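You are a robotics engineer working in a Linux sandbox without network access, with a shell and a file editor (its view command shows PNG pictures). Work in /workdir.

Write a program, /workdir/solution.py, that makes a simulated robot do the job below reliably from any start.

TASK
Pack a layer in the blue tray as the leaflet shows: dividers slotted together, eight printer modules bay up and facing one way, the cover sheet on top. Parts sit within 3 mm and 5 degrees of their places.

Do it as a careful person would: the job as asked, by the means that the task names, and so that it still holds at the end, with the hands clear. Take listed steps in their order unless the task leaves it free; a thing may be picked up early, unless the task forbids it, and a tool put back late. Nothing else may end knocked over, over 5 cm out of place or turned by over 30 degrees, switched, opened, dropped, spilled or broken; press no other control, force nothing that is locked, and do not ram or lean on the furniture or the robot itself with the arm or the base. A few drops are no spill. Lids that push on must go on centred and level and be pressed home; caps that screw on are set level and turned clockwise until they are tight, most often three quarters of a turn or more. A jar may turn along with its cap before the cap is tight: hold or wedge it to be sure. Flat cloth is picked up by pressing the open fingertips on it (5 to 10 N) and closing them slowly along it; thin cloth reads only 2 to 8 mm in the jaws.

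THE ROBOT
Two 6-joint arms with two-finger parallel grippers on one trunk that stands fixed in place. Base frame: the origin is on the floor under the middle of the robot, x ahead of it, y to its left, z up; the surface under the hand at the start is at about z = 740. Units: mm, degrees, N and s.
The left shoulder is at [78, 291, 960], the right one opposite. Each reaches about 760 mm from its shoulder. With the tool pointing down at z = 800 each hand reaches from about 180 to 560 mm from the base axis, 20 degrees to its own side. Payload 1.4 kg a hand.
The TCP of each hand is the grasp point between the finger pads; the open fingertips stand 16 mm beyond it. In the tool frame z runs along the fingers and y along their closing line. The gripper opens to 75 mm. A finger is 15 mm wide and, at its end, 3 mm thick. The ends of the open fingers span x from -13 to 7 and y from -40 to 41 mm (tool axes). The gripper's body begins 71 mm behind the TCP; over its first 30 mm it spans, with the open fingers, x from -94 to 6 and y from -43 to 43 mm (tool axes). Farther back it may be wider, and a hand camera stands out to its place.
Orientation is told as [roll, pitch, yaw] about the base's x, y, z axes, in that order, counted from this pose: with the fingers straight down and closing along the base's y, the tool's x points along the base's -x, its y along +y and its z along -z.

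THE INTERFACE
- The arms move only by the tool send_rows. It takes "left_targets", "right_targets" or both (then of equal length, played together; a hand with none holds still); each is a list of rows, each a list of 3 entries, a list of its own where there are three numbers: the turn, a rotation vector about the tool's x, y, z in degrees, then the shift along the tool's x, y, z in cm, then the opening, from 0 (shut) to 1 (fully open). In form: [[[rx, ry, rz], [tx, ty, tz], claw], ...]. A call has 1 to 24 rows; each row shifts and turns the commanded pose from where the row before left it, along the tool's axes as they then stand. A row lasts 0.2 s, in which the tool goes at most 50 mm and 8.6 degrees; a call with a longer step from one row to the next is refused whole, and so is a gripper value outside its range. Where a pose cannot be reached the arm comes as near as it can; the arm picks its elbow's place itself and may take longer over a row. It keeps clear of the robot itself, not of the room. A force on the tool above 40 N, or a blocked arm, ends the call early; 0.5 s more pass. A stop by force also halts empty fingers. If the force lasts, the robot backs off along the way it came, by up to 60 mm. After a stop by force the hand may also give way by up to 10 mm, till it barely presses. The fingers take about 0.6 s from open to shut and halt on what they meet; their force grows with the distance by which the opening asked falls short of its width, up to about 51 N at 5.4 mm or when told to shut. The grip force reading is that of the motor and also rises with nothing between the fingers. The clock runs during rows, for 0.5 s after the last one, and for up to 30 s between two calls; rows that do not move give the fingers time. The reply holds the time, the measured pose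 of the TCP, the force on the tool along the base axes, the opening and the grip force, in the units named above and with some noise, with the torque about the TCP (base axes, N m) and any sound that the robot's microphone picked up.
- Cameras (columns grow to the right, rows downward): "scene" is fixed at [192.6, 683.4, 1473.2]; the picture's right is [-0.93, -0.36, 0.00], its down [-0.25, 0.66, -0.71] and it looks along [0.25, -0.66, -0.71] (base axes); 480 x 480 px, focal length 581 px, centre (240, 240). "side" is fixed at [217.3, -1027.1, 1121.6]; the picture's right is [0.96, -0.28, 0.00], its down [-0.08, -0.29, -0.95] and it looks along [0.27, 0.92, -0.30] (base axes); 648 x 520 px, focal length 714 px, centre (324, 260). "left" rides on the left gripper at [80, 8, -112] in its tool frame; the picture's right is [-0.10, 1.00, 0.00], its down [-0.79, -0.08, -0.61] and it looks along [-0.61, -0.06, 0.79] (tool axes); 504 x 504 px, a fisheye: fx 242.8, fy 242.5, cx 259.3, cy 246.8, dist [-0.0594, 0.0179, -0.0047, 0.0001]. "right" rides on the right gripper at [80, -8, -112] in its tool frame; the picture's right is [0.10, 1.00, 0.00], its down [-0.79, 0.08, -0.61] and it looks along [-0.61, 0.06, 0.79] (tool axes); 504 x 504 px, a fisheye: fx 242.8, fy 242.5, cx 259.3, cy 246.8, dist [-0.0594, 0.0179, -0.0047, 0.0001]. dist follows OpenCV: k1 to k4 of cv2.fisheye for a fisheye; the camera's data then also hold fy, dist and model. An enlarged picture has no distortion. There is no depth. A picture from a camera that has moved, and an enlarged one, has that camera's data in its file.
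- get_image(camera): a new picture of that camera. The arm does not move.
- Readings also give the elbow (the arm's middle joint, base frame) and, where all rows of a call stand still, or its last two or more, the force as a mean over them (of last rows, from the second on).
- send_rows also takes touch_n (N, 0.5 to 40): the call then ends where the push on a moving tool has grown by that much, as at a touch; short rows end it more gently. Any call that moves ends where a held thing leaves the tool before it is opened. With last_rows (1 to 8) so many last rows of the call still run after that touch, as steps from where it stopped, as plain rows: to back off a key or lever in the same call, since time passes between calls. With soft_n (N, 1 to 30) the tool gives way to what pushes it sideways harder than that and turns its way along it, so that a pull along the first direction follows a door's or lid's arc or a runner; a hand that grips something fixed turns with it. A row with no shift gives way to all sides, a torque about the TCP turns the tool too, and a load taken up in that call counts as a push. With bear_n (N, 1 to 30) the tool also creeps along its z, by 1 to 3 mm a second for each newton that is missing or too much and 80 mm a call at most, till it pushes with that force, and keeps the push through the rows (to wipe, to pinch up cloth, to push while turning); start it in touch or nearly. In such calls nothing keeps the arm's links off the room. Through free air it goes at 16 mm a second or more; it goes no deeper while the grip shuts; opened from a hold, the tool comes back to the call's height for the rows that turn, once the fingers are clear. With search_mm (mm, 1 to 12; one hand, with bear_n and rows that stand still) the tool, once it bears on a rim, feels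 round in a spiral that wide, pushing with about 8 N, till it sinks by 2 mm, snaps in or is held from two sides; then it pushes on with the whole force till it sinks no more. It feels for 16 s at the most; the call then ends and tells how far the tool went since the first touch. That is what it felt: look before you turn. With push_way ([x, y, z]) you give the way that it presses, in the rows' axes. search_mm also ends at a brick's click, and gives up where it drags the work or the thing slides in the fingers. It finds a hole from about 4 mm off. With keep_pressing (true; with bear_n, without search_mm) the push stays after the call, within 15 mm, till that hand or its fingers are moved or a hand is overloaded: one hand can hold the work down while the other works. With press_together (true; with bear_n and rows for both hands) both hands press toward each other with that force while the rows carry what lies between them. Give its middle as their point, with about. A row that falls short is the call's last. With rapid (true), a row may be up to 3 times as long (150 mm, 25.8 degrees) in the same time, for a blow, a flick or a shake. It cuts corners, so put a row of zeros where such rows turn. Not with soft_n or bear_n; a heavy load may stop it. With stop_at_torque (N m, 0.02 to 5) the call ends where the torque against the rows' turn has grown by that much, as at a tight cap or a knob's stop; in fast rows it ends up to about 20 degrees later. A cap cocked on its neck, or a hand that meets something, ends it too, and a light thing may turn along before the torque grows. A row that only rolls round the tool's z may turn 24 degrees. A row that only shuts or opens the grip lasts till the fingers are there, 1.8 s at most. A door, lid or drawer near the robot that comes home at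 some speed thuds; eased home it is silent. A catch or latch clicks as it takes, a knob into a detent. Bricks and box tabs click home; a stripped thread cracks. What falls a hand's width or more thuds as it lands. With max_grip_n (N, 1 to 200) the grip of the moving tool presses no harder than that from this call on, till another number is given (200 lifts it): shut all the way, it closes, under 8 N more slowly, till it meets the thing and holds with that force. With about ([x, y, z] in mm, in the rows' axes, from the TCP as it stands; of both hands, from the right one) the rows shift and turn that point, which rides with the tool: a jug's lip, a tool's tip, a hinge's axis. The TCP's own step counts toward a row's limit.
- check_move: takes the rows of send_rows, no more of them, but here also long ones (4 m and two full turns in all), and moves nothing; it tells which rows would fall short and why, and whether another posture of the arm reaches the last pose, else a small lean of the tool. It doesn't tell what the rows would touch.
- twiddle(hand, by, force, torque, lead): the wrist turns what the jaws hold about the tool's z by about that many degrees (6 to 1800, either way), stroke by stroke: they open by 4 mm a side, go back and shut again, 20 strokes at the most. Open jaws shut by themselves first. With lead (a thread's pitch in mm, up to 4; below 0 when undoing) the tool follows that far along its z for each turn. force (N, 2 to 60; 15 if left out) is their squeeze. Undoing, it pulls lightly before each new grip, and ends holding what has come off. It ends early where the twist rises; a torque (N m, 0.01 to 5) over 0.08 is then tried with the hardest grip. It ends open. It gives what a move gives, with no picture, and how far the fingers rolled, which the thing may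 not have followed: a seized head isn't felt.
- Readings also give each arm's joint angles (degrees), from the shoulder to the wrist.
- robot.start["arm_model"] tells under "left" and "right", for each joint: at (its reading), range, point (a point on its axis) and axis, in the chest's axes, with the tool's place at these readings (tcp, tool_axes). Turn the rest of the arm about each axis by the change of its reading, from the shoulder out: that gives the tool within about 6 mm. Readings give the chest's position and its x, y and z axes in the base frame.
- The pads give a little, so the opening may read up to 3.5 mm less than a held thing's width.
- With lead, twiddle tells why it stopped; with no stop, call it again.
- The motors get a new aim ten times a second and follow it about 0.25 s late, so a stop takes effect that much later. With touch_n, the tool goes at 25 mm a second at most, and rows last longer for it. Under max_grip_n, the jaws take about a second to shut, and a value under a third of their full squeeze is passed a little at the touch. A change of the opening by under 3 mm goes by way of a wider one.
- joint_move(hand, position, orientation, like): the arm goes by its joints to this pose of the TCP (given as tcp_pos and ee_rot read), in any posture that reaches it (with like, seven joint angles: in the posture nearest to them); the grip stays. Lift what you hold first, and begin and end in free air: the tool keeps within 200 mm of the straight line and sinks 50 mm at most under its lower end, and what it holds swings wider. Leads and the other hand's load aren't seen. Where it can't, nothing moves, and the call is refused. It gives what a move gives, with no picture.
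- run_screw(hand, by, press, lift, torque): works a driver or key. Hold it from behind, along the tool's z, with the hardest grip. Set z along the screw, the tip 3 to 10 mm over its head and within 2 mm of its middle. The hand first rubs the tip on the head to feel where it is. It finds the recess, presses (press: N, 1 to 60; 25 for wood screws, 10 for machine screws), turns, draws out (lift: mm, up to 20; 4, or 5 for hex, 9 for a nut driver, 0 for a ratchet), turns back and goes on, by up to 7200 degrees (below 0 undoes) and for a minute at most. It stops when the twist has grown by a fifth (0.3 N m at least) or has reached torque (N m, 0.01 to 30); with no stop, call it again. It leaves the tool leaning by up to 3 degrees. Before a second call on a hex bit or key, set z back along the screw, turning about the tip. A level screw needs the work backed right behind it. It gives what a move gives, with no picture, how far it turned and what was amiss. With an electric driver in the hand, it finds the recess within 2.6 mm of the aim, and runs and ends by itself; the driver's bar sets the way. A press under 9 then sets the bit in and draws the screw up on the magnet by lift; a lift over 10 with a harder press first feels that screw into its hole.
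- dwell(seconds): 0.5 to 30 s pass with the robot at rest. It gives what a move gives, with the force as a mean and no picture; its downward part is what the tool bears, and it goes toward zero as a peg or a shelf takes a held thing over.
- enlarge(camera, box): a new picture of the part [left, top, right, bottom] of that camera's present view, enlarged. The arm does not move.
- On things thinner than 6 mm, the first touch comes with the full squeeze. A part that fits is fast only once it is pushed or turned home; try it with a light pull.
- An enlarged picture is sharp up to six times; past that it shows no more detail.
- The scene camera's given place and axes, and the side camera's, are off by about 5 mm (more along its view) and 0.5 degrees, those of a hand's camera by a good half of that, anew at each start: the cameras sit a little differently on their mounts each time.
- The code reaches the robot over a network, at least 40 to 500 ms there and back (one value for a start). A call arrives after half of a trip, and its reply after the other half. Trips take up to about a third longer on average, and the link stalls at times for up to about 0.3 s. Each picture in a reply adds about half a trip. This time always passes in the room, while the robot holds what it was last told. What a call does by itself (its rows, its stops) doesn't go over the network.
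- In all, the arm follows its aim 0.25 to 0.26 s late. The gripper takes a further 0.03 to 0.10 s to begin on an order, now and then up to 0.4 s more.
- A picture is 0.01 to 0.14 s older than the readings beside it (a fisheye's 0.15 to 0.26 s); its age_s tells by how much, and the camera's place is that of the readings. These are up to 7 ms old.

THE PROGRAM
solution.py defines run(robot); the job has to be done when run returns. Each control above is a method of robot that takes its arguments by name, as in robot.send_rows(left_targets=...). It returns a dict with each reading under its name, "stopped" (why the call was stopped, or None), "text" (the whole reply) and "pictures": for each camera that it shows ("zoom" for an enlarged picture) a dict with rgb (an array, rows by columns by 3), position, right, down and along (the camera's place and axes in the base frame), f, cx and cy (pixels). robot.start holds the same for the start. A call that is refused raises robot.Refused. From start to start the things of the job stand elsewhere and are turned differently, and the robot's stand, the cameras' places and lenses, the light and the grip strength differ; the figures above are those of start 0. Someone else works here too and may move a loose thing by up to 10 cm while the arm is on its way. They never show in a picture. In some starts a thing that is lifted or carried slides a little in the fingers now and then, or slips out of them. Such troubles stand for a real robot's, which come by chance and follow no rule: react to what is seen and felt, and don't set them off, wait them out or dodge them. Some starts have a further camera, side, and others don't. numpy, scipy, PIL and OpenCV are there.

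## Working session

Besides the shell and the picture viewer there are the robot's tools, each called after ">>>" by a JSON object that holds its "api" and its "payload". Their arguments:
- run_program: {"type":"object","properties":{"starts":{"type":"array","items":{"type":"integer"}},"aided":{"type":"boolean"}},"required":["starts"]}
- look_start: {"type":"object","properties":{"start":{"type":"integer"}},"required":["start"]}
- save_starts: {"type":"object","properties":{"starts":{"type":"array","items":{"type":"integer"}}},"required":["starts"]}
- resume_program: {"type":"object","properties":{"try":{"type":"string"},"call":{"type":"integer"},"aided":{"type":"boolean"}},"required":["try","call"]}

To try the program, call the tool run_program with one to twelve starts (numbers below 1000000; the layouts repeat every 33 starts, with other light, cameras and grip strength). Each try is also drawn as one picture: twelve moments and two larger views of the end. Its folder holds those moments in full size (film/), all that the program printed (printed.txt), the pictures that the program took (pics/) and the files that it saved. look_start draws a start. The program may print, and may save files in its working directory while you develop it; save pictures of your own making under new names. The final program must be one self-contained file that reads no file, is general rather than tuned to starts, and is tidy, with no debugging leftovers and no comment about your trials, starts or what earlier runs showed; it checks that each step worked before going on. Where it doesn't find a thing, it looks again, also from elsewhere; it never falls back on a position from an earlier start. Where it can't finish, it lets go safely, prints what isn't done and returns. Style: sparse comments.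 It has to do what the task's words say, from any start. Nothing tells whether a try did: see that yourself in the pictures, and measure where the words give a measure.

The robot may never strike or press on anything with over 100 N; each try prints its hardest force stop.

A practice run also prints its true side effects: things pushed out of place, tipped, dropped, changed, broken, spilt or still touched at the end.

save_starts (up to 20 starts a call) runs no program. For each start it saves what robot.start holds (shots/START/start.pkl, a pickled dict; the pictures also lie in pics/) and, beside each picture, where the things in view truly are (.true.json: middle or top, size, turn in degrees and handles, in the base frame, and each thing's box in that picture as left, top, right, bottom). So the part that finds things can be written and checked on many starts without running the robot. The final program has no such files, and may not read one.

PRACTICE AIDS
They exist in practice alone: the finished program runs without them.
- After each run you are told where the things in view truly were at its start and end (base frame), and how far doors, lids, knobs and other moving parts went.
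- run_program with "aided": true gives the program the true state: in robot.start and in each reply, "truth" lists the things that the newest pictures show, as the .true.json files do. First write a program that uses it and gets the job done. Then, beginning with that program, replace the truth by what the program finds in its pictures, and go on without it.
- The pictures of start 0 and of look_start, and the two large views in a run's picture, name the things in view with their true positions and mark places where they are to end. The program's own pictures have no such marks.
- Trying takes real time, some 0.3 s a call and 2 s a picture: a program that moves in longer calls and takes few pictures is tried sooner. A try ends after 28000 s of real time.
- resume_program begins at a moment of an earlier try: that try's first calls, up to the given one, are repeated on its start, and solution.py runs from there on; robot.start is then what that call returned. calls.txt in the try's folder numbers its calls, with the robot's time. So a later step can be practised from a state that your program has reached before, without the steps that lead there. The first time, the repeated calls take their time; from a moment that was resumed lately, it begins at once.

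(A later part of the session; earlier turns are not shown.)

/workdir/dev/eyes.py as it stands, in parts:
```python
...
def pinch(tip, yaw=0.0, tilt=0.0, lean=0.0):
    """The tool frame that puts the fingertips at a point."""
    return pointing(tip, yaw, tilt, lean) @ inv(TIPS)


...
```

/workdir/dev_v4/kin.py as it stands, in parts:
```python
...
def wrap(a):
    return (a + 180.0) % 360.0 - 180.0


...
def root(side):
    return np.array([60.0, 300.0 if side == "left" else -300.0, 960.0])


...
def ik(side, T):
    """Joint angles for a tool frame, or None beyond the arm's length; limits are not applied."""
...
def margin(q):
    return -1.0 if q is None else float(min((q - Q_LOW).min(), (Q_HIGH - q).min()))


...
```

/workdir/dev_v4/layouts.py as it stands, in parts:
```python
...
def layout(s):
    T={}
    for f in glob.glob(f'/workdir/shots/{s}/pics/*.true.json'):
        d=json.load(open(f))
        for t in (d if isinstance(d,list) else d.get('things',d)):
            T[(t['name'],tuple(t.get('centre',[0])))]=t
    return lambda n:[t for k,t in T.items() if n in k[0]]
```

View /workdir/m.png

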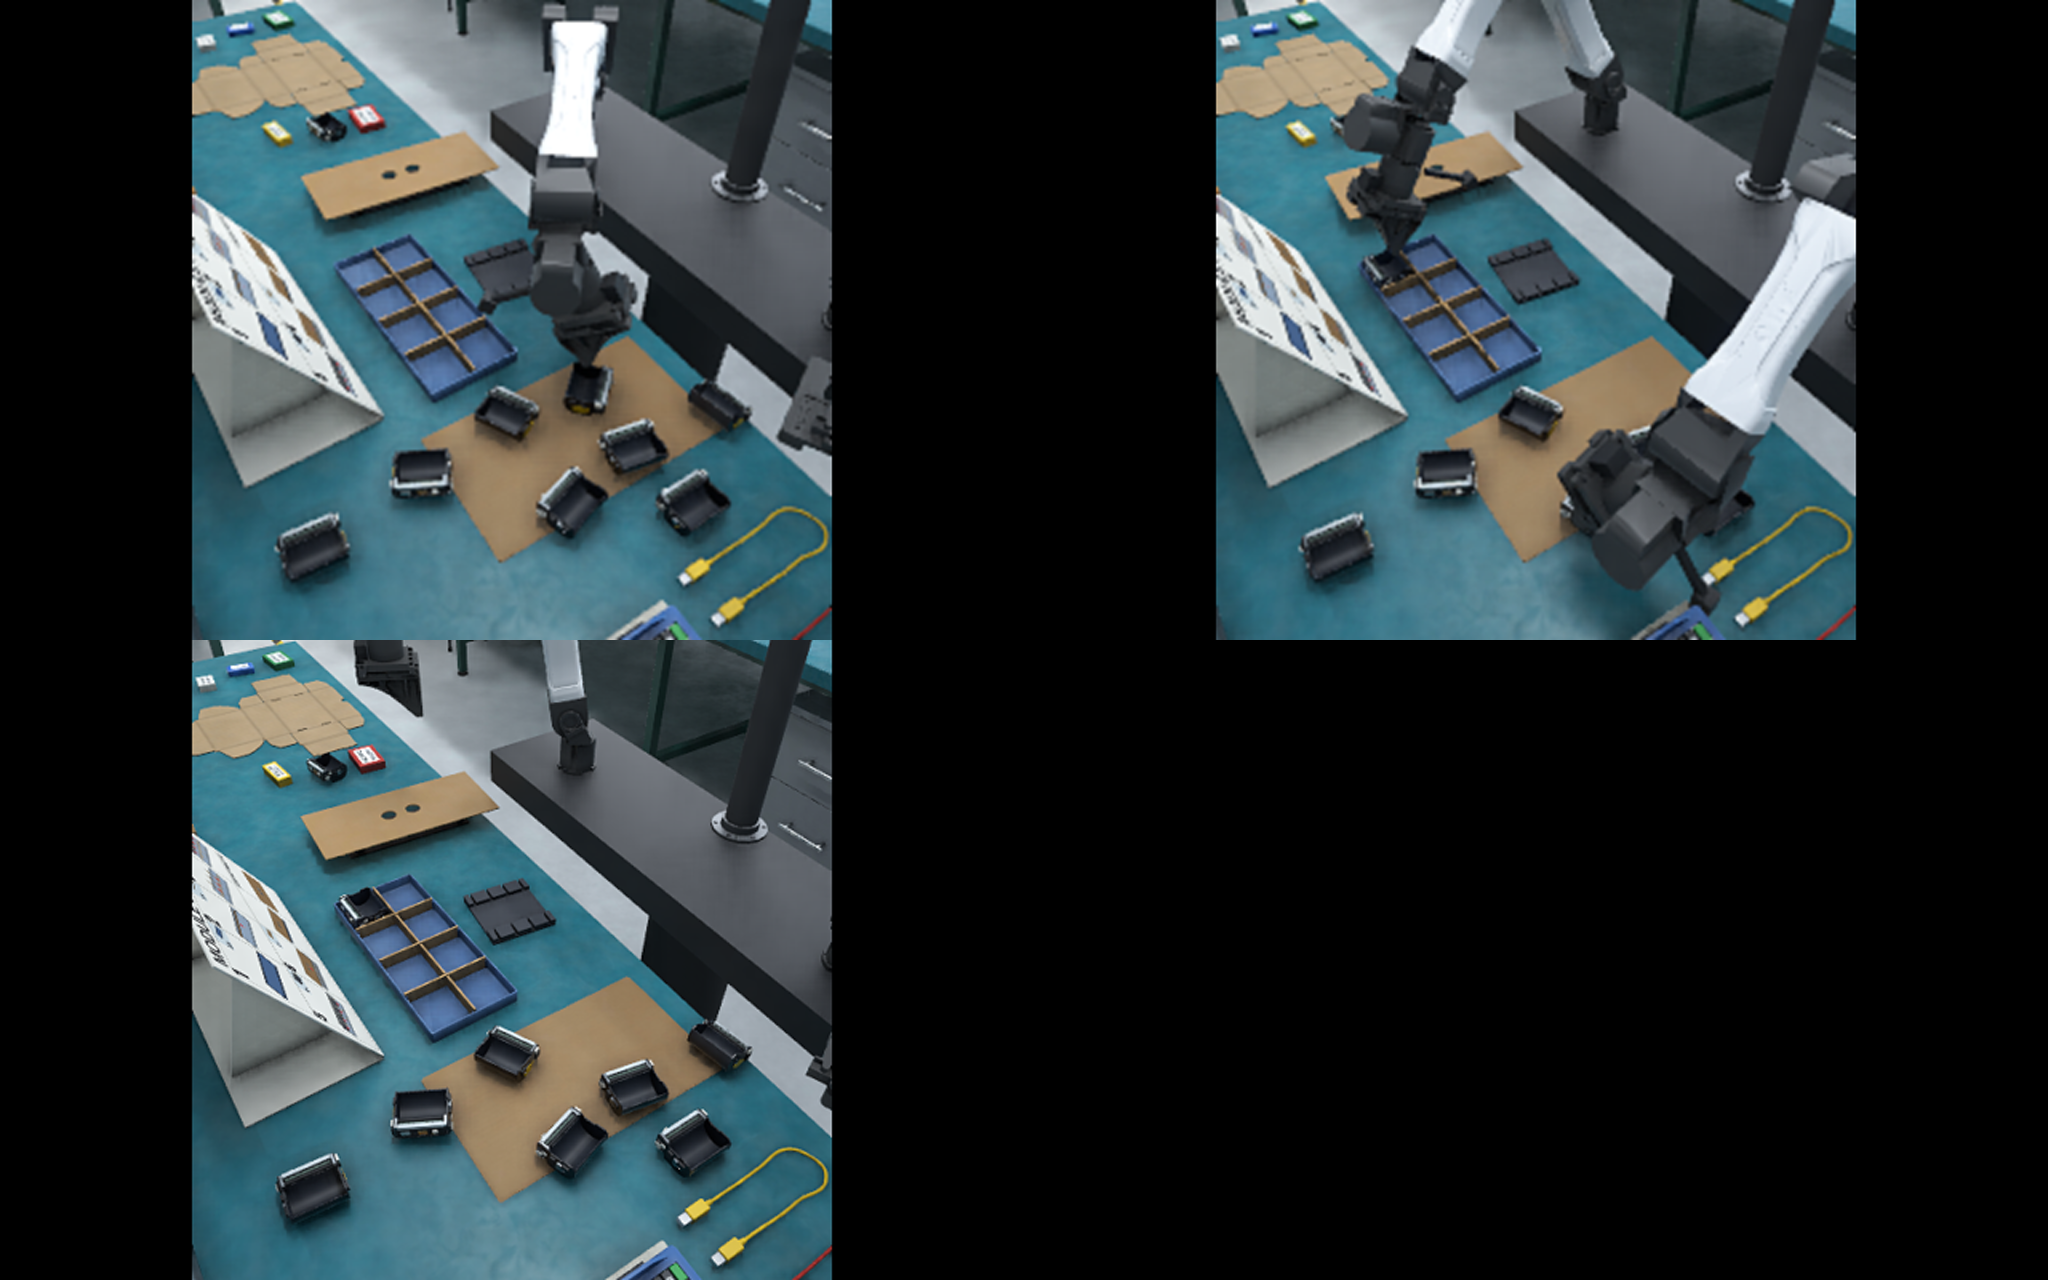

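```bash
cd /workdir && cat dev/kin.py | sed -n 1,200p; cat dev/plan0.py; cat dev/layouts.py
```

```text
import collections
import itertools
import math

import numpy as np
import cv2
from scipy.spatial import ConvexHull
from scipy.spatial.transform import Rotation

DOWN = np.diag([-1.0, 1.0, -1.0])


def rx(a):
    c, s = math.cos(math.radians(a)), math.sin(math.radians(a))
    return np.array([[1, 0, 0], [0, c, -s], [0, s, c]])


def ry(a):
    c, s = math.cos(math.radians(a)), math.sin(math.radians(a))
    return np.array([[c, 0, s], [0, 1, 0], [-s, 0, c]])


def rz(a):
    c, s = math.cos(math.radians(a)), math.sin(math.radians(a))
    return np.array([[c, -s, 0], [s, c, 0], [0, 0, 1]])


def frame(p=(0, 0, 0), R=None):
    T = np.eye(4)
    T[:3, 3] = p
    if R is not None:
        T[:3, :3] = R
    return T


def inv(T):
    return frame(-T[:3, :3].T @ T[:3, 3], T[:3, :3].T)


def apply(T, pts):
    return np.asarray(pts, float) @ T[:3, :3].T + T[:3, 3]


def rotvec(R):
    axis = np.array([R[2, 1] - R[1, 2], R[0, 2] - R[2, 0], R[1, 0] - R[0, 1]]) / 2
    sine, cosine = math.sqrt(axis @ axis), (np.trace(R) - 1) / 2
    if cosine < -0.99:
        return np.degrees(Rotation.from_matrix(R).as_rotvec())
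    return axis * math.degrees(math.atan2(sine, cosine) / max(sine, 1e-12))


def turn(v):
    return cv2.Rodrigues(np.radians(np.asarray(v, float)))[0]


def twist(v):
    return frame(v[:3], turn(v[3:]))


def untwist(T):
    return np.r_[T[:3, 3], rotvec(T[:3, :3])]


def adjoint(T):
    """Turns a twist (mm, degrees) in the frame T into one in T's parent."""
    R = T[:3, :3]
    return np.block([[R, np.radians(np.cross(T[:3, 3], R.T)).T], [np.zeros((3, 3)), R]])


def between(A, B, s):
    return frame(A[:3, 3] + s * (B[:3, 3] - A[:3, 3]), A[:3, :3] @ turn(s * rotvec(A[:3, :3].T @ B[:3, :3])))


def lifted(T, dz):
    return frame([0, 0, dz]) @ T


def level(T, z):
    return frame([T[0, 3], T[1, 3], z], rz(yaw_of(T)))


def pointing(p, yaw=0.0, tilt=0.0, lean=0.0):
    """A tool frame: turned by yaw, tilted about the closing line (away from the camera), leant across it."""
    return frame(p, rz(yaw) @ ry(-tilt) @ rx(lean) @ DOWN)


def box(x, y, z):
    return np.array([(a, b, c) for a in x for b in y for c in z], float)


def ramp(x, low, high):
    return np.clip((x - low) / (high - low), 0, 1)


def wrap(a):
    return (a + 180.0) % 360.0 - 180.0


def yaw_of(T):
    return math.degrees(math.atan2(T[1, 0], T[0, 0]))


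def rpy_frame(p, rpy):
    return frame(p, rz(rpy[2]) @ ry(rpy[1]) @ rx(rpy[0]) @ DOWN)


UPPER, FORE, FORE_ANGLE, WRIST = 264.0, math.hypot(245, 60), math.degrees(math.atan2(60, 245)), 74.0
TCP_FROM_WRIST = np.array([44.0, 0.0, 166.3])
Q_LOW = np.array([-110.0, -25, 14, -88, -88, -118])
Q_HIGH = np.array([110.0, 118, 175, 88, 88, 118])


def root(side):
    return np.array([60.0, 300.0 if side == "left" else -300.0, 960.0])


def chain(side, q):
    """Shoulder, elbow, wrist joint, wrist centre and tool frame for joint angles q."""
    R1 = rz(q[0])
    shoulder = root(side) + R1 @ [20.0, 0, 0]
    elbow = shoulder + R1 @ ry(q[1]) @ [0, 0, UPPER]
    joint4 = elbow + R1 @ ry(q[1] + q[2] - 90) @ [245.0, 0, 60.0]
    R4 = R1 @ ry(q[1] + q[2] + q[3] - 180)
    wrist = joint4 + R4 @ [0, 0, -WRIST]
    R = R4 @ rx(q[4]) @ rz(q[5]) @ DOWN
    return shoulder, elbow, joint4, wrist, frame(wrist + R @ TCP_FROM_WRIST, R)


def fk(side, q):
    return chain(side, q)[4]


def ik(side, T):
    """Joint angles for a tool frame, or None beyond the arm's length; limits are not applied."""
    w = T[:3, 3] - T[:3, :3] @ TCP_FROM_WRIST - root(side)
    q1 = math.degrees(math.atan2(w[1], w[0]))
    M = rz(-q1) @ T[:3, :3] @ DOWN
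    pitch = math.atan2(M[0, 2], M[2, 2])
    q5 = -math.degrees(math.asin(max(-1.0, min(1.0, M[1, 2]))))
    q6 = math.degrees(math.atan2(M[1, 0], M[1, 1]))
    r = math.hypot(w[0], w[1]) - 20.0 + WRIST * math.sin(pitch)
    h = w[2] + WRIST * math.cos(pitch)
    c = (r * r + h * h - UPPER ** 2 - FORE ** 2) / (2 * UPPER * FORE)
    if abs(c) > 1:
        return None
    bend = math.acos(c)
    q2 = math.degrees(math.atan2(r, h) - math.atan2(FORE * math.sin(bend), UPPER + FORE * c))
    q3 = math.degrees(bend) + FORE_ANGLE
    return np.array([q1, q2, q3, wrap(math.degrees(pitch) + 180 - q2 - q3), q5, q6])


def margin(q):
    return -1.0 if q is None else float(min((q - Q_LOW).min(), (Q_HIGH - q).min()))


HAND_BALLS = np.array([(-8, 0, 21, 44), (-21, 0, -24, 71), (-28, 0, -53, 83), (-79, 0, -76, 78), (-44, 0, -170, 77),
                       (84, 0, -129, 36)], float)


def stand_gap(side, T):
    """How far a hand stays outside the zone round the robot's stand in which it would be held back."""
    x, y, z = apply(T, HAND_BALLS[:, :3]).T
    plate = np.array([x - 141, np.abs(y) - 405, z - 851, 777 - z])
    column = np.array([np.hypot(x - root(side)[0], y - root(side)[1]) - 35, z - 980])
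    mast = np.array([np.hypot(x, y) - 70])
    gaps = [np.linalg.norm(np.maximum(d, 0), axis=0) + np.minimum(d.max(0), 0) for d in (plate, column, mast)]
    return float((np.min(gaps, 0) - HAND_BALLS[:, 3]).min())


def skeleton(side, q):
    shoulder, elbow, joint4, wrist, T = chain(side, q)
    links = [np.linspace(a, b, 5)[1:] for a, b in ((shoulder, elbow), (elbow, joint4))]
    return np.vstack(links + [apply(T, HAND_BALLS[:, :3])])


def apart(a, b):
    return float(np.linalg.norm(a[:, None] - b, axis=2).min())


def jacobian(side, q):
    """Tool shift (mm) and turn (degrees), base axes, per degree of each joint."""
    shoulder, elbow, joint4, wrist, T = chain(side, q)
    R1 = rz(q[0])
    R4 = R1 @ ry(q[1] + q[2] + q[3] - 180)
    axes = np.array([[0, 0, 1.0], R1[:, 1], R1[:, 1], R1[:, 1], R4[:, 0], -T[:3, 2]])
    points = np.array([root(side), shoulder, elbow, joint4, wrist, wrist])
    return np.vstack([np.radians(np.cross(axes, T[:3, 3] - points)).T, axes.T])


def read_joints(side, reply):
    """Joint angles, refined with the finer TCP reading."""
    a = reply[side + "_joint angles"]
    s = -1.0 if side == "left" else 1.0
    q = np.array([s * a[0], a[1], a[3], a[4], -s * (a[5] - 90), -s * a[6]])
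    T = fk(side, q)
    M = rpy_frame(reply[side + "_tcp_pos"], reply[side + "_ee_rot"])
    w = np.array([0.4] * 3 + [1.0] * 3)
    A = np.vstack([jacobian(side, q) * w[:, None], np.eye(6)])
    b = np.r_[np.r_[M[:3, 3] - T[:3, 3], rotvec(M[:3, :3] @ T[:3, :3].T)] * w, np.zeros(6)]
    return q + np.linalg.lstsq(A, b, rcond=None)[0]
"""Runs the planners on the true layouts, without a robot."""
import sys,time,pickle;sys.path.insert(0,'/workdir/dev')
from layouts import layout
from modules import *
import log,os
os.chdir('/tmp')
class R: pass
def scene(s,cls=Modules):
    r=R();r.start=pickle.load(open(f'/workdir/shots/{s}/start.pkl','rb'));S=cls(r);L=layout(s)
    t=L('layer tray')[0];S.tray=Body(TRAY,facing(frame([*t['centre'][:2],TABLE],rz(t['yaw'])),[1,0]))
    t=L('long div')[0];T=facing(frame([*t['centre'][:2],TABLE],rz(t['yaw'])),[1,0])
    S.rack=Body(RACK,T@frame([0,-45,0]));S.rack_home=S.rack.pose[:3,3]
    t=L('cover sheet')[0];S.cover=Body(COVER,frame(t['centre'],rz(t['yaw'])))
    S.things=[S.tray,S.rack,S.cover]+[Body(SHORT if i else LONG, frame([0, 45 - 30 * i, 16]), S.rack) for i in range(4)]
    S.things+=[Body(MODULE,frame(t['centre'],rz(t['yaw'])@rx(-t['tilt']*(t['tilt']>15)))) for t in L('printer module') if t['centre'][1]>-300]
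    S.floor[:,int((S.rack.pose[0,3]-65+50)/5):]=1
    return S
if __name__=='__main__':
  for s in map(int,sys.argv[1:]):
    t0=time.time();S=scene(s);strips=S.things[3:7]
    way=(root('right')-S.tray.pose[:3,3])*[1,1,0];way/=np.linalg.norm(way)
    pull=next((d for d in range(0,36,5) if S.plan_divider(strips[0],SEATS[0],pull=d*way)[0]>20),36)
    S.tray.pose=frame(pull*way)@S.tray.pose
    out=['pull %d'%pull]
    for i,b in enumerate(strips):
        m,g,lean=S.plan_divider(b,SEATS[i]);out.append('%.0f/%d'%(m,lean));b.pose,b.on=SEATS[i],S.tray
        if i in(1,2):
            sh=S.needed_shove();S.rack.pose=frame([sh,0,0])@S.rack.pose
            if sh:out.append('shove %d'%sh)
    for i in range(8):
        for k in range(4):
            try: m,p=S.plan_move(i)
            except Trouble as e: out.append('FAIL %s %s'%(e,[b.world[:2,3].round() for b in S.loose]));break
            lean=np.linalg.norm(rotvec((inv(m.grip.held)@m.grip.taken)[:3,:3]))
            out.append('%s%s%s%.0f%s'%(m.arm.side[0],'C' if p.on else 'r',{3.5:'p',15:'h',1.6:'l'}[m.grip.thickness],m.cost,'^%d'%round(lean) if lean>1 else ''))
            m.module.pose,m.module.on=p.pose,p.on
            if p.on: S.packed[i]=m.module;break
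        else: out.append('LOOP')
        if i not in S.packed: break
    print(s,*out,'%.0fs'%(time.time()-t0),flush=True)
import json,glob
def layout(s):
    T={}
    for f in glob.glob(f'/workdir/shots/{s}/pics/*.true.json'):
        d=json.load(open(f))
        for t in (d if isinstance(d,list) else d.get('things',d)):
            T[(t['name'],tuple(t.get('centre',[0])))]=t
    return lambda n:[t for k,t in T.items() if n in k[0]]
```

```bash
cd /workdir && cat > dev/x4.py <<'E'
import sys;sys.path.insert(0,'/workdir/dev')
from layouts import layout
from modules import *
for s in range(33):
    L=layout(s);out=[]
    for t in L('printer module'):
        c=np.array(t['centre']);r=min(np.hypot(*(c-root(k))[:2]) for k in('left','right'))
        if c[1]>-300 and r>640: out.append('(%d,%d) r%d yaw %d rel %d tilt %d'%(c[0],c[1],r,t['yaw'],wrap(t['yaw']-math.degrees(math.atan2(c[1]-300,c[0]-60))),t['tilt']))
    print(s,out)
print('reach of the tip at z 763 (radius from the root)')
for yaw in (0,30,60,90,120,150,180):
  row=[]
  for tilt,lean in ((0,0),(30,0),(49,0),(-30,0),(-49,0),(0,30),(0,45),(0,60),(0,70),(20,60),(40,45),(40,60)):
    best=0
    for sg in (1,-1):
      for r in range(850,500,-3):
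        T=pinch([60+r,300,763],yaw,tilt,sg*lean)
        if margin(ik('left',T))>3.5: best=max(best,r);break
    row.append(best)
  print(yaw,row)
E
python dev/x4.py
```

```text
0 ['(733,141) r691 yaw 114 rel 127 tilt 0']
1 ['(712,169) r665 yaw 173 rel -175 tilt 0']
2 []
3 ['(720,357) r662 yaw -18 rel -22 tilt 0', '(746,178) r696 yaw -120 rel -109 tilt 0']
4 []
5 []
6 ['(744,95) r714 yaw 11 rel 27 tilt 0']
7 ['(707,308) r647 yaw 122 rel 121 tilt 0']
8 []
9 ['(720,216) r665 yaw 60 rel 67 tilt 0']
10 ['(768,282) r708 yaw -1 rel 0 tilt 0']
11 ['(696,124) r659 yaw 73 rel 88 tilt 0', '(635,-4) r646 yaw 148 rel 175 tilt 0']
12 ['(706,49) r693 yaw 118 rel 139 tilt 0']
13 ['(758,164) r711 yaw 175 rel -173 tilt 0']
14 []
15 ['(753,37) r741 yaw 55 rel 75 tilt 0', '(746,207) r692 yaw 96 rel 103 tilt 0']
16 []
17 ['(744,99) r712 yaw 168 rel -175 tilt 0']
18 []
19 ['(759,57) r740 yaw 127 rel 146 tilt 0']
20 []
21 []
22 []
23 []
24 ['(689,164) r643 yaw -145 rel -132 tilt 0']
25 []
26 ['(705,238) r647 yaw -166 rel -160 tilt 0']
27 ['(758,32) r747 yaw -51 rel -29 tilt 0']
28 []
29 []
30 ['(712,355) r654 yaw -47 rel -51 tilt 0', '(766,171) r717 yaw -36 rel -25 tilt 0']
31 []
32 []
reach of the tip at z 763 (radius from the root)
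0 [0, 622, 700, 0, 0, 0, 0, 0, 0, 0, 604, 547]
30 [0, 610, 676, 0, 0, 544, 565, 580, 589, 634, 691, 679]
60 [508, 574, 607, 0, 0, 616, 661, 694, 703, 721, 733, 745]
90 [529, 523, 0, 508, 0, 661, 715, 751, 763, 754, 718, 754]
120 [0, 0, 0, 601, 619, 0, 715, 748, 760, 727, 640, 703]
150 [0, 0, 0, 0, 0, 0, 0, 0, 0, 0, 0, 0]
180 [0, 0, 0, 0, 0, 0, 0, 0, 0, 0, 0, 0]
```

```bash
cd /workdir && W=150 ./lg 20 154 'STEP module 6' 12; W=150 ./lg 20 163 'STEP module 2' 12; for s in 132 135 138 142 145 149 151 154 156 159 161 163; do grep -h "at module" runs/020_start$s/log.txt | sed 's/.*vs truth//' | tr '\n' ' ' | sed 's/  */ /g; s/tilt [0-9]*//g; s/yaw -*[0-9.]*//g' | cut -c1-330; echo; done
```

```text
[563 748] STEP module 6
[563 748] MOVE 5 left relay 1.0 [480.82 328.86 756.41] -170.87 grip 3.5 1.0 [265. -5. 756.5]
[566 756] vantage left 360 58 -176.08
[569 761] candidate [414.41 306.63] True 0.83 1.17 vs truth [5.41 7.63 -0.24] yaw 0.2 tilt 0
[570 761] candidate [556.74 121.65] True 0.85 3.01 vs truth [6.74 7.65 -4.84] yaw 0.0 tilt 3
[571 761] candidate [561.82 490.86] False 0.0 0.0 vs truth [152.82 191.86 0.] yaw -8.0 tilt 0
[572 761] candidate [312.82 546.36] False 0.0 0.0 vs truth [-96.18 247.36 0.] yaw -8.0 tilt 0
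[573 761] candidate [414.25 306.52] False 0.64 1.21 vs truth [5.25 7.52 -0.67] yaw 0.2 tilt 0
[573 761] vantage left 360 58 163.44
[576 767] candidate [415.55 303.35] False 0.92 0.51 vs truth [6.55 4.35 0.22] yaw 0.2 tilt 0
[576 767] vantage left 360 50 165.96
[579 772] candidate [808.5 -139.5] False 0.0 0.0 vs truth [334.5 99.5 -4.] yaw 38.5 tilt 0
[267 364] STEP module 2
[267 364] MOVE 1 right cell 4.0 [212.44 -86.97 759.26] -177.37 grip 15.0 4.0 [458.73 -283.46 760.]
[270 371] vantage right 330 58 -125.59
[273 375] candidate [211.04 -82.49] False 0.48 3.18 vs truth [-2.96 9.51 0.31] yaw 1.6 tilt 0
[274 375] candidate [297.29 0.04] True 0.85 21.63 vs truth [-4.71 10.04 1.83] yaw 0.9 tilt 22
[275 375] candidate [495.68 10.45] True 0.83 0.68 vs truth [-4.32 12.45 1.13] yaw 0.8 tilt 0
[276 375] candidate [377.07 201.95] True 0.68 24.66 vs truth [-6.93 11.95 5.23] yaw 0.6 tilt 27
[277 375] candidate [299.67 -0.93] False 0.83 22.22 vs truth [-2.33 9.07 -1.3] yaw -1.7 tilt 22
[277 375] vantage left 360 58 163.44
[280 384] candidate [536.54 152.] True 0.76 26.47 vs truth [-12.46 12. -4.95] yaw 0.4 tilt 27
[281 384] candidate [638.5 452.5] False 0.0 0.0 vs truth [89.5 312.5 -4.] yaw -27.0 tilt 27
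[282 384] candidate [548.5 454.] False 0.0 0.0 vs truth [164.5 264. -4.] yaw -31.0 tilt 27
 [-0.01 3.61 4.17]   [0.97 4.39 4.06]   [2.39 1.29 0. ]   [-2.75 4.67 -1.71]   [-2.74 4.75 -1.46]   [-2.69 4.42 -1.24]   [-2.97 3.16 -1.39]   [-3.42 3.31 -1.22]   

 [11.68 0.36 4.3 ]   [10.42 -2.18 -2.67]   [11.83 0.56 2.42]   [13.08 -5.92 -5.44]   

 [-6.16 9.35 2.69]   [ 2.69 14.09 0.07]   

 [-7.55 1.91 7.2 ]   [-10.37 0.98 1.72]   [-8.38 -1.97 0.15]   [-9.42 4.35 -1.73]   [-10.04 4.2 -2.23]   [-9.51 3.5 -2.28]   

 [6.9 0.37 3.74]   [ 8.18 3.14 -5.79]   [ 8.17 1.54 -6.37]   [ 8.26 0.78 -6.19]   [ 8.67 0.55 -5.66]   [ 8.63 0.61 -5.82]   

 [7.29 2.01 3.41]   [ 5.54 -0.24 0.12]   [ 5.23 -0.44 0.14]   [7.41 0.2 2.88]   [ 6. -1.24 0.14]   [ 7.09 -0.24 0.13]   [ 6.9 -2.42 0.03]   [ 6.69 -0.72 2.41]   

 [-0.46 -2.44 2.05]   [-2.09 -4.41 0. ]   [ 0.02 -0.11 3.85]   [-1.3 -0.83 1.89]   [-1.25 -1.63 0.96]   [ 0.11 1.35 -1.37]   [ 0.38 -0.35 2.5 ]   [ 1.15 0.84 -5.24]   [ 0.3 -0.48 2.98]   [ 0.54 -5.59 0.82]   

 [5.48 3.73 3.12]   [4.66 4.34 4.57]   [6.3 3.71 2.18]   [ 7.02 2.94 -0.78]   [5.47 3.73 3.15]   [2.55 4.46 5.92]   [ 6.01 7.09 -2.41]   [8.17 3.97 0.06]   [ 8.42 6.61 -2.38]   [ 7.76 2.62 -0.04]   

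 [-4.36 3.66 3.46]   [-3.68 2.88 2.75]   [-3.98 3.33 4.11]   [-8.66 6.08 -1.47]   [-3.37 1.37 0. ]   [-8.92 6.72 -0.78]   

 [0.86 6.25 3.42]   [4.76 1.74 0.06]   [1.21 7.72 2.32]   [4.83 2.55 0. ]   [5.31 1.47 0.02]   [4.42 1.42 0.03]   [2.09 5.5 2.4 ]   [4.26 4.63 0.01]   [ 3.52 3.91 -0. ]   [0.78 5.72 4.71]   [-1.31 6.52 7.03]   

 [ 8.96 -3.46 2.8 ]   [10.06 -2.76 1.32]   [ 9.45 -4.83 -2.06]   

 [-6.46 6.92 3.65]   [-5.9 7.18 1.82]   [-4.71 6.82 0.88]   [-3.59 1.52 1.09]   [-7.71 5.81 3.56]   
```

```bash
cd /workdir && cat dev/strips.py
```

```text
from eyes import *  # dev

RIM, SEAT = 22.5, 15.0
SEATS = [frame([0, 0, SEAT])] + [frame([x, 0, SEAT], rz(90)) for x in (0, 82, -82)]
STRIP_IN_HAND = (3, 0.4, 2, 1, 1.5, 0.3)
PINCH_GAUGE = gauge(TIPS, (2.5, 1.2, 1.5, 1.5, 1.5, 0.7))


class Dividers(Scene):
    """Slots the dividers into the tray."""

    def __init__(self, robot):
        super().__init__(robot)
        self.rack, self.shove_left = None, 41.0

    def find_rack(self):
        self.rack = Body(RACK, self.tray.pose @ frame([0, -165, 0]))
        strips = [Body(SHORT if i else LONG, frame([0, 45 - 30 * i, 16]), self.rack) for i in range(4)]
        self.things = [b for b in self.things if b.shape not in (RACK, LONG, SHORT)] + [self.rack] + strips
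        self.look_for(self.right, self.rack, TABLE + 13, "rack")
        note("rack", versus(self.rack, "rack"))  # dev

    def plan_divider(self, strip, seat, shove=(0, 0, 0), pull=(0, 0, 0)):
        """The best (merit, grip, lean in the rack) for a divider, were the rack shoved and the tray pulled so."""
        arm, best = self.right, (-99.0, None, 0)
        spots = (0, -41, 41, -62, 62) if strip.shape is LONG else (-22,)
        for x, tilt, flip in itertools.product(spots, range(-20, 45, 5), (0, 180)):
            grip = frame(R=rz(flip)) @ pinch([x, 0, 1], 0, tilt)
            ends = [frame(pull) @ self.tray.pose @ seat @ frame(R=rz(turned)) @ grip for turned in (0, 180)]
            there = max(comfort(arm, T, lifted(T, 45)) for T in ends)
            for lean in (0, 5, -5, 9, -9, 13, -13) if there > 4 else ():
                T = frame(shove) @ strip.world @ frame(R=rx(lean)) @ grip
                room = min(there, comfort(arm, T, lifted(T, 60)))
                merit = 3 * min(room, 10) + 0.5 * min(room, 25) - 0.25 * abs(tilt - 5) - 0.08 * abs(x + 20) - abs(lean)
                if room > 4 and merit > best[0]:
                    best = merit, grip, lean
                if room >= min(there, 12):
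                    break
        return best

    def slide(self, arm, shift):
        """Drags what the fingers hold over the table, aiming beyond by what the wrist gives."""
        goal, lead = frame(shift) @ arm.pose, np.zeros(3)
        for _ in range(3):
            arm.line(frame(lead) @ goal, step=4, free=False)
            left = (goal[:3, 3] - arm.pose[:3, 3]) * [1, 1, 0]
            note("slide", shift, left)  # dev
            if np.linalg.norm(left) < 4:
                break
            lead = np.clip(lead + left, -25, 25)

    def draw_tray(self):
        """Draws the tray nearer by its wall, where the long divider's seat is beyond the arm's reach."""
        arm, strip = self.right, next(b for b in self.things if b.shape is LONG)
        way = (root("right") - self.tray.pose[:3, 3]) * [1, 1, 0]
        way /= np.linalg.norm(way)
        pull = next((d for d in range(0, 36, 5) if self.plan_divider(strip, SEATS[0], pull=d * way)[0] > 20), 36)
        note("pull", pull)  # dev
        if not pull:
            return
        grips = [frame([x, -70, 0], rz(flip)) @ pinch([0, 0, 13], 0, tilt) for x in (25, 45) for flip in (0, 180) for tilt in (0, 15)]
        grip = max(grips, key=lambda G: comfort(arm, self.tray.pose @ G, lifted(self.tray.pose @ G, 50)))
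        arm.jaws(24)
        arm.travel(arm.above(self.tray.pose @ grip))
        if not self.relocate(arm, self.tray, TABLE + 22):
            raise Trouble("the tray was lost from sight")
        arm.line(lifted(self.tray.pose @ grip, 16), self.tray.pose @ grip, step=8)
        arm.jaws(0)
        before = arm.pose
        if arm.width > 1:
            self.slide(arm, max(pull, 15) * way)
        self.tray.pose = level(arm.pose @ inv(before) @ self.tray.pose, TABLE)
        arm.follow([arm.q], free=False)
        arm.jaws(20)
        arm.line(lifted(arm.pose, 25), free=False)

    def needed_shove(self):
        """How far the rack has to go from the stand for its last divider to come within reach."""
        last = [b for b in self.things if b.on is self.rack][-1]
        shove = 0
        while shove < self.shove_left and self.plan_divider(last, SEATS[-1], shove=(shove, 0, 0))[0] < 22:
            shove += 6
        return min(shove, self.shove_left)

    def pick_divider(self, strip, seat):
        """Pinches a divider and draws it out of the rack."""
        arm, rack = self.right, self.rack
        arm.jaws(OPENING)
        for attempt in range(4):
            _, grip, lean = self.plan_divider(strip, seat)
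            if grip is None:
                self.look_for(arm, rack, TABLE + 13, "rack")
                raise Trouble("a divider is out of reach")
            taken, before = frame(R=rx(lean)) @ grip, rack.pose
            arm.travel(lifted(strip.world @ taken, 60))
            if not self.relocate(arm, rack, TABLE + 13):
                self.look_for(arm, rack, TABLE + 13, "rack")
            elif np.linalg.norm(untwist(inv(before) @ rack.pose)) < 10 and comfort(arm, strip.world @ taken) > 3.5:
                break
        else:
            raise Trouble("the rack does not stay in view")
        arm.jaws(22)
        arm.line(lifted(strip.world @ taken, 18))
        self.study([arm.picture()], {rack: flat(2, 0.7), strip: flat(0.7, 0.3), arm.hand: HAND_SIGMA}, FINE, "strip")
        if strip.shares[1] < 0.5:
            raise Trouble("a divider is not in its slot")
        arm.line(strip.world @ taken, step=6)
        arm.trim(strip.world @ taken, PINCH_GAUGE)
        arm.jaws(0)
        x, _, z, _, pitch, _ = untwist(inv(strip.world @ taken) @ arm.pose)
        note("gripped", arm.width, lean, untwist(inv(strip.world @ taken) @ arm.pose))  # dev
        if not 1.0 < arm.width < 6:
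            raise Trouble("a divider was missed")
        arm.grasp(strip, inv(grip @ twist([x, 0, z, 0, pitch, 0])))
        shove = self.needed_shove() if strip.shape is SHORT and any(b.on is rack for b in self.things) else 0
        if shove > 3:
            before, self.shove_left = arm.pose, self.shove_left - shove
            self.slide(arm, np.array([shove, 0, 0]))
            moved = (arm.pose - before)[:3, 3] * [1, 1, 0]
            self.shove_left += shove - moved[0]
            rack.pose, arm.taken_at = frame(moved) @ rack.pose, arm.pose
        arm.line(strip.world @ lifted(inv(strip.pose), 16), step=6, free=False)

    def both_views(self, body):
        return [self.right.picture(), self.left.picture(np.vstack([self.tray.corners, body.corners]))]

    def watch_divider(self, strip, seat, radii=FINE, tag=""):
        """The strip's lower corners, from their places on the rim above the seat, as both cameras show them."""
        views = self.both_views(strip)
        free = {self.tray: flat(3, 1), self.right.hand: HAND_SIGMA, self.left.hand: WATCHER_SIGMA, strip: STRIP_IN_HAND}
        self.study(views, free, radii, tag)
        if strip.score < 0.5:
            slides = [strip.pose @ twist([x, 0, 0, 0, pitch, 0]) for x in (0, 14, -14) for pitch in (0, 4, -4)]
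            self.choose(views, strip, slides, {**free, strip: (6, 0.4, 5, 1, 4, 0.3)}, (12,) + NEAR, strip.score, 0.7, "slid")
        if min(self.tray.shares[1], strip.shares[1]) < 0.5:
            raise Trouble("the divider or the tray was lost from sight")
        note("   ends", tag, self.ends(strip, seat).ravel(), self.tray.shares, strip.shares)  # dev
        return self.ends(strip, seat)

    def ends(self, strip, seat):
        corners = box(strip.shape.bounds[[0, -1], 0], (0,), (-11,))
        return apply(inv(self.tray.pose @ seat) @ strip.world, corners) - corners - [0, 0, RIM - SEAT + 11]

    def swing(self, strip, seat, joint=1):
        """How the strip's lower corners move, in the seat's axes, per degree of a joint."""
        motion = adjoint(inv(strip.pose)) @ self.right.response()[:, joint]
        corners = box(strip.shape.bounds[[0, -1], 0], (0,), (-11,))
        axes = (inv(self.tray.pose @ seat) @ strip.world)[:3, :3]
        return (motion[:3] + np.cross(np.radians(motion[3:]), corners)) @ axes.T

    def dip(self, strip, seat, end, depth):
        """Lowers an end between its ribs by the shoulder alone, whose path has no scatter, wagging it a little."""
        arm, wag = self.right, min(1.2 / abs(self.swing(strip, seat, 5)[end, 1]), 1.3)
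        for attempt in range(2):
            height, rate = self.ends(strip, seat)[end, 2], -self.swing(strip, seat)[end, 2]
            heights = np.linspace(min(height, 1.0), -depth - 2 * attempt, 10)
            arm.follow([arm.q + [0, (height - h) / rate, 0, 0, 0, wag * s]
                        for h, s in zip(heights, (0, 1, 1, -1, -1, 1, 1, -1, -1, 0))], free=False)
            ends = self.watch_divider(strip, seat, NEAR, "dip")[:end + 1]
            if np.abs(ends[:, 1]).max() > 2.5 or ends[0, 0] > 2.8 or ends[end, 2] > 0 > ends[0, 0] + 0.3:
                return False
            if ends[:, 2].max() < -3.2:
                return True
        return False

    def enter_near(self, strip, seat, inset):
        """Tilts the strip and dips its near end between the ribs, inset from the wall."""
        arm, half, hover = self.right, strip.shape.bounds[-1, 0], 3.0
        corner, pitch = frame([-half, 0, -11]), math.degrees(5.5 / half)
        for attempt in range(5):
            motion = self.swing(strip, seat)[0]
            slant = motion[:2] / motion[2]
            place = frame([inset - half + (hover + 1) * slant[0], hover * slant[1], RIM - SEAT + hover], ry(-pitch))
            goal = self.tray.pose @ seat @ place @ inv(corner) @ inv(strip.pose)
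            scale = gauge(strip.pose @ corner @ frame(R=ry(pitch)), (0.8, 0.7, 1.6, 2.5, pitch / 6, pitch / 10), slant)
            note("   steer", inset, slant, scale @ untwist(inv(arm.pose) @ goal))  # dev
            if attempt and np.abs(scale @ untwist(inv(arm.pose) @ goal)).max() < 1.3:
                break
            arm.trim(goal, scale)
            self.watch_divider(strip, seat, tag="steer")
        return self.dip(strip, seat, 0, 7.0)

    def enter_far(self, strip, seat):
        """Slides the near end up to the wall, brings the far end over its ribs, and dips it."""
        half = strip.shape.bounds[-1, 0]
        for attempt in range(4):
            (near, far), motion = self.ends(strip, seat), self.swing(strip, seat)
            slant = motion[1, :2] / motion[1, 2]
            gap, aside = np.array([near[0], far[1]]) - slant * far[2]
            push = gap + 1.8 if gap > (0.3 if attempt else -0.8) else 0.0
            if push == 0 and abs(aside) < 1.0 and far[2] > 0:
                break
            rise = np.clip(far[2], 2, 5) - far[2]
            tolerance = np.array([0.9, 0.5, 1.3, 2.5, 35 / half, 25 / half])
            turns = np.degrees([0, -(rise + 0.5 * (near[2] + 6)), -aside + slant[1] * rise]) / (2 * half)
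            miss = np.r_[-push, -aside, rise, turns] / tolerance
            self.right.nudge(miss, gauge(strip.pose @ frame([half, 0, -11]), tolerance, slant), free=False)
            if self.watch_divider(strip, seat, tag="align")[0, 2] > -2:
                return False
        return self.dip(strip, seat, 1, 8.0)

    def post_watcher(self, place, azimuth):
        """Brings the left camera to where it sees the tray's ends and a place in it from the side."""
        for elevation in (38, 50, 30):
            self.vantage(self.left, place[:3, 3], 380, elevation, azimuth, beside=True)
            self.left.picture()
            view = self.left.picture(self.tray.corners, 0.1)
            if self.choose([view], self.tray, [self.tray.pose], {self.tray: flat(3, 1), self.left.hand: WATCHER_SIGMA}, WIDE, 0.4):
                return
        self.look_for(self.left, self.tray, TABLE + 22, "tray")
        raise Trouble("the tray was lost from sight")

    def seat_divider(self, strip, seat):
        arm, inset = self.right, 1.1
        for attempt in range(3):
            turns = [seat @ frame(R=rz(a)) for a in (0, 180)]
            seat, before = max(turns, key=lambda S: comfort(arm, self.tray.pose @ S @ inv(strip.pose))), self.tray.pose
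            arm.travel(self.tray.pose @ seat @ frame([0, 0, 36]) @ inv(strip.pose))
            if not self.relocate(arm, self.tray, TABLE + 22, least=0.2) or self.tray.shares[1] < 0.6:
                self.look_for(arm, self.tray, TABLE + 22, "tray")
            elif np.linalg.norm(untwist(inv(before) @ self.tray.pose)) < 15:
                break
        self.post_watcher(self.tray.pose @ seat, 138 if strip.shape is LONG else 120)
        if self.swing(strip, seat)[:, 0].mean() > 0:
            seat, strip.pose = seat @ frame(R=rz(180)), strip.pose @ frame(R=rz(180))
        for attempt in range(8):
            self.watch_divider(strip, seat, NEAR, "over")
            if not self.enter_near(strip, seat, inset):
                x, y, z = self.ends(strip, seat)[0]
                inset += 0.9 if z > -1.5 and x < 1.5 else -0.7 if x > 2.5 else 0
                note("TRY", NAMES[id(strip.shape)][0] + "0")  # dev
            elif self.enter_far(strip, seat):
                arm.line(self.tray.pose @ seat @ frame([0, 0, -2.5]) @ inv(strip.pose), step=3, free=False)
                ends = self.watch_divider(strip, seat, NEAR, "down") + [0, 0, RIM - SEAT + 11]
                note("TRY", NAMES[id(strip.shape)][0] + "2")  # dev
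                if np.abs(ends).max() < 2.5:
                    return seat
            else: note("TRY", NAMES[id(strip.shape)][0] + "1")  # dev
            arm.line(lifted(arm.pose, 7 - self.ends(strip, seat)[:, 2].min()), step=5, free=False)
        raise Trouble("a divider does not go in")

    def place_divider(self, index):
        arm = self.right
        if arm.held is None:
            strips = [b for b in self.things if b.on is self.rack and b.shape is (SHORT if index else LONG)]
            if not strips:
                raise Trouble("a divider is missing from the rack")
            self.pick_divider(strips[0], SEATS[index])
        strip = arm.held
        seat = self.seat_divider(strip, SEATS[index])
        arm.release(16, self.tray)
        strip.pose = seat
        arm.line(lifted(arm.pose, 30), step=8, free=False)
        note("left", in_tray("divider"))  # dev
```

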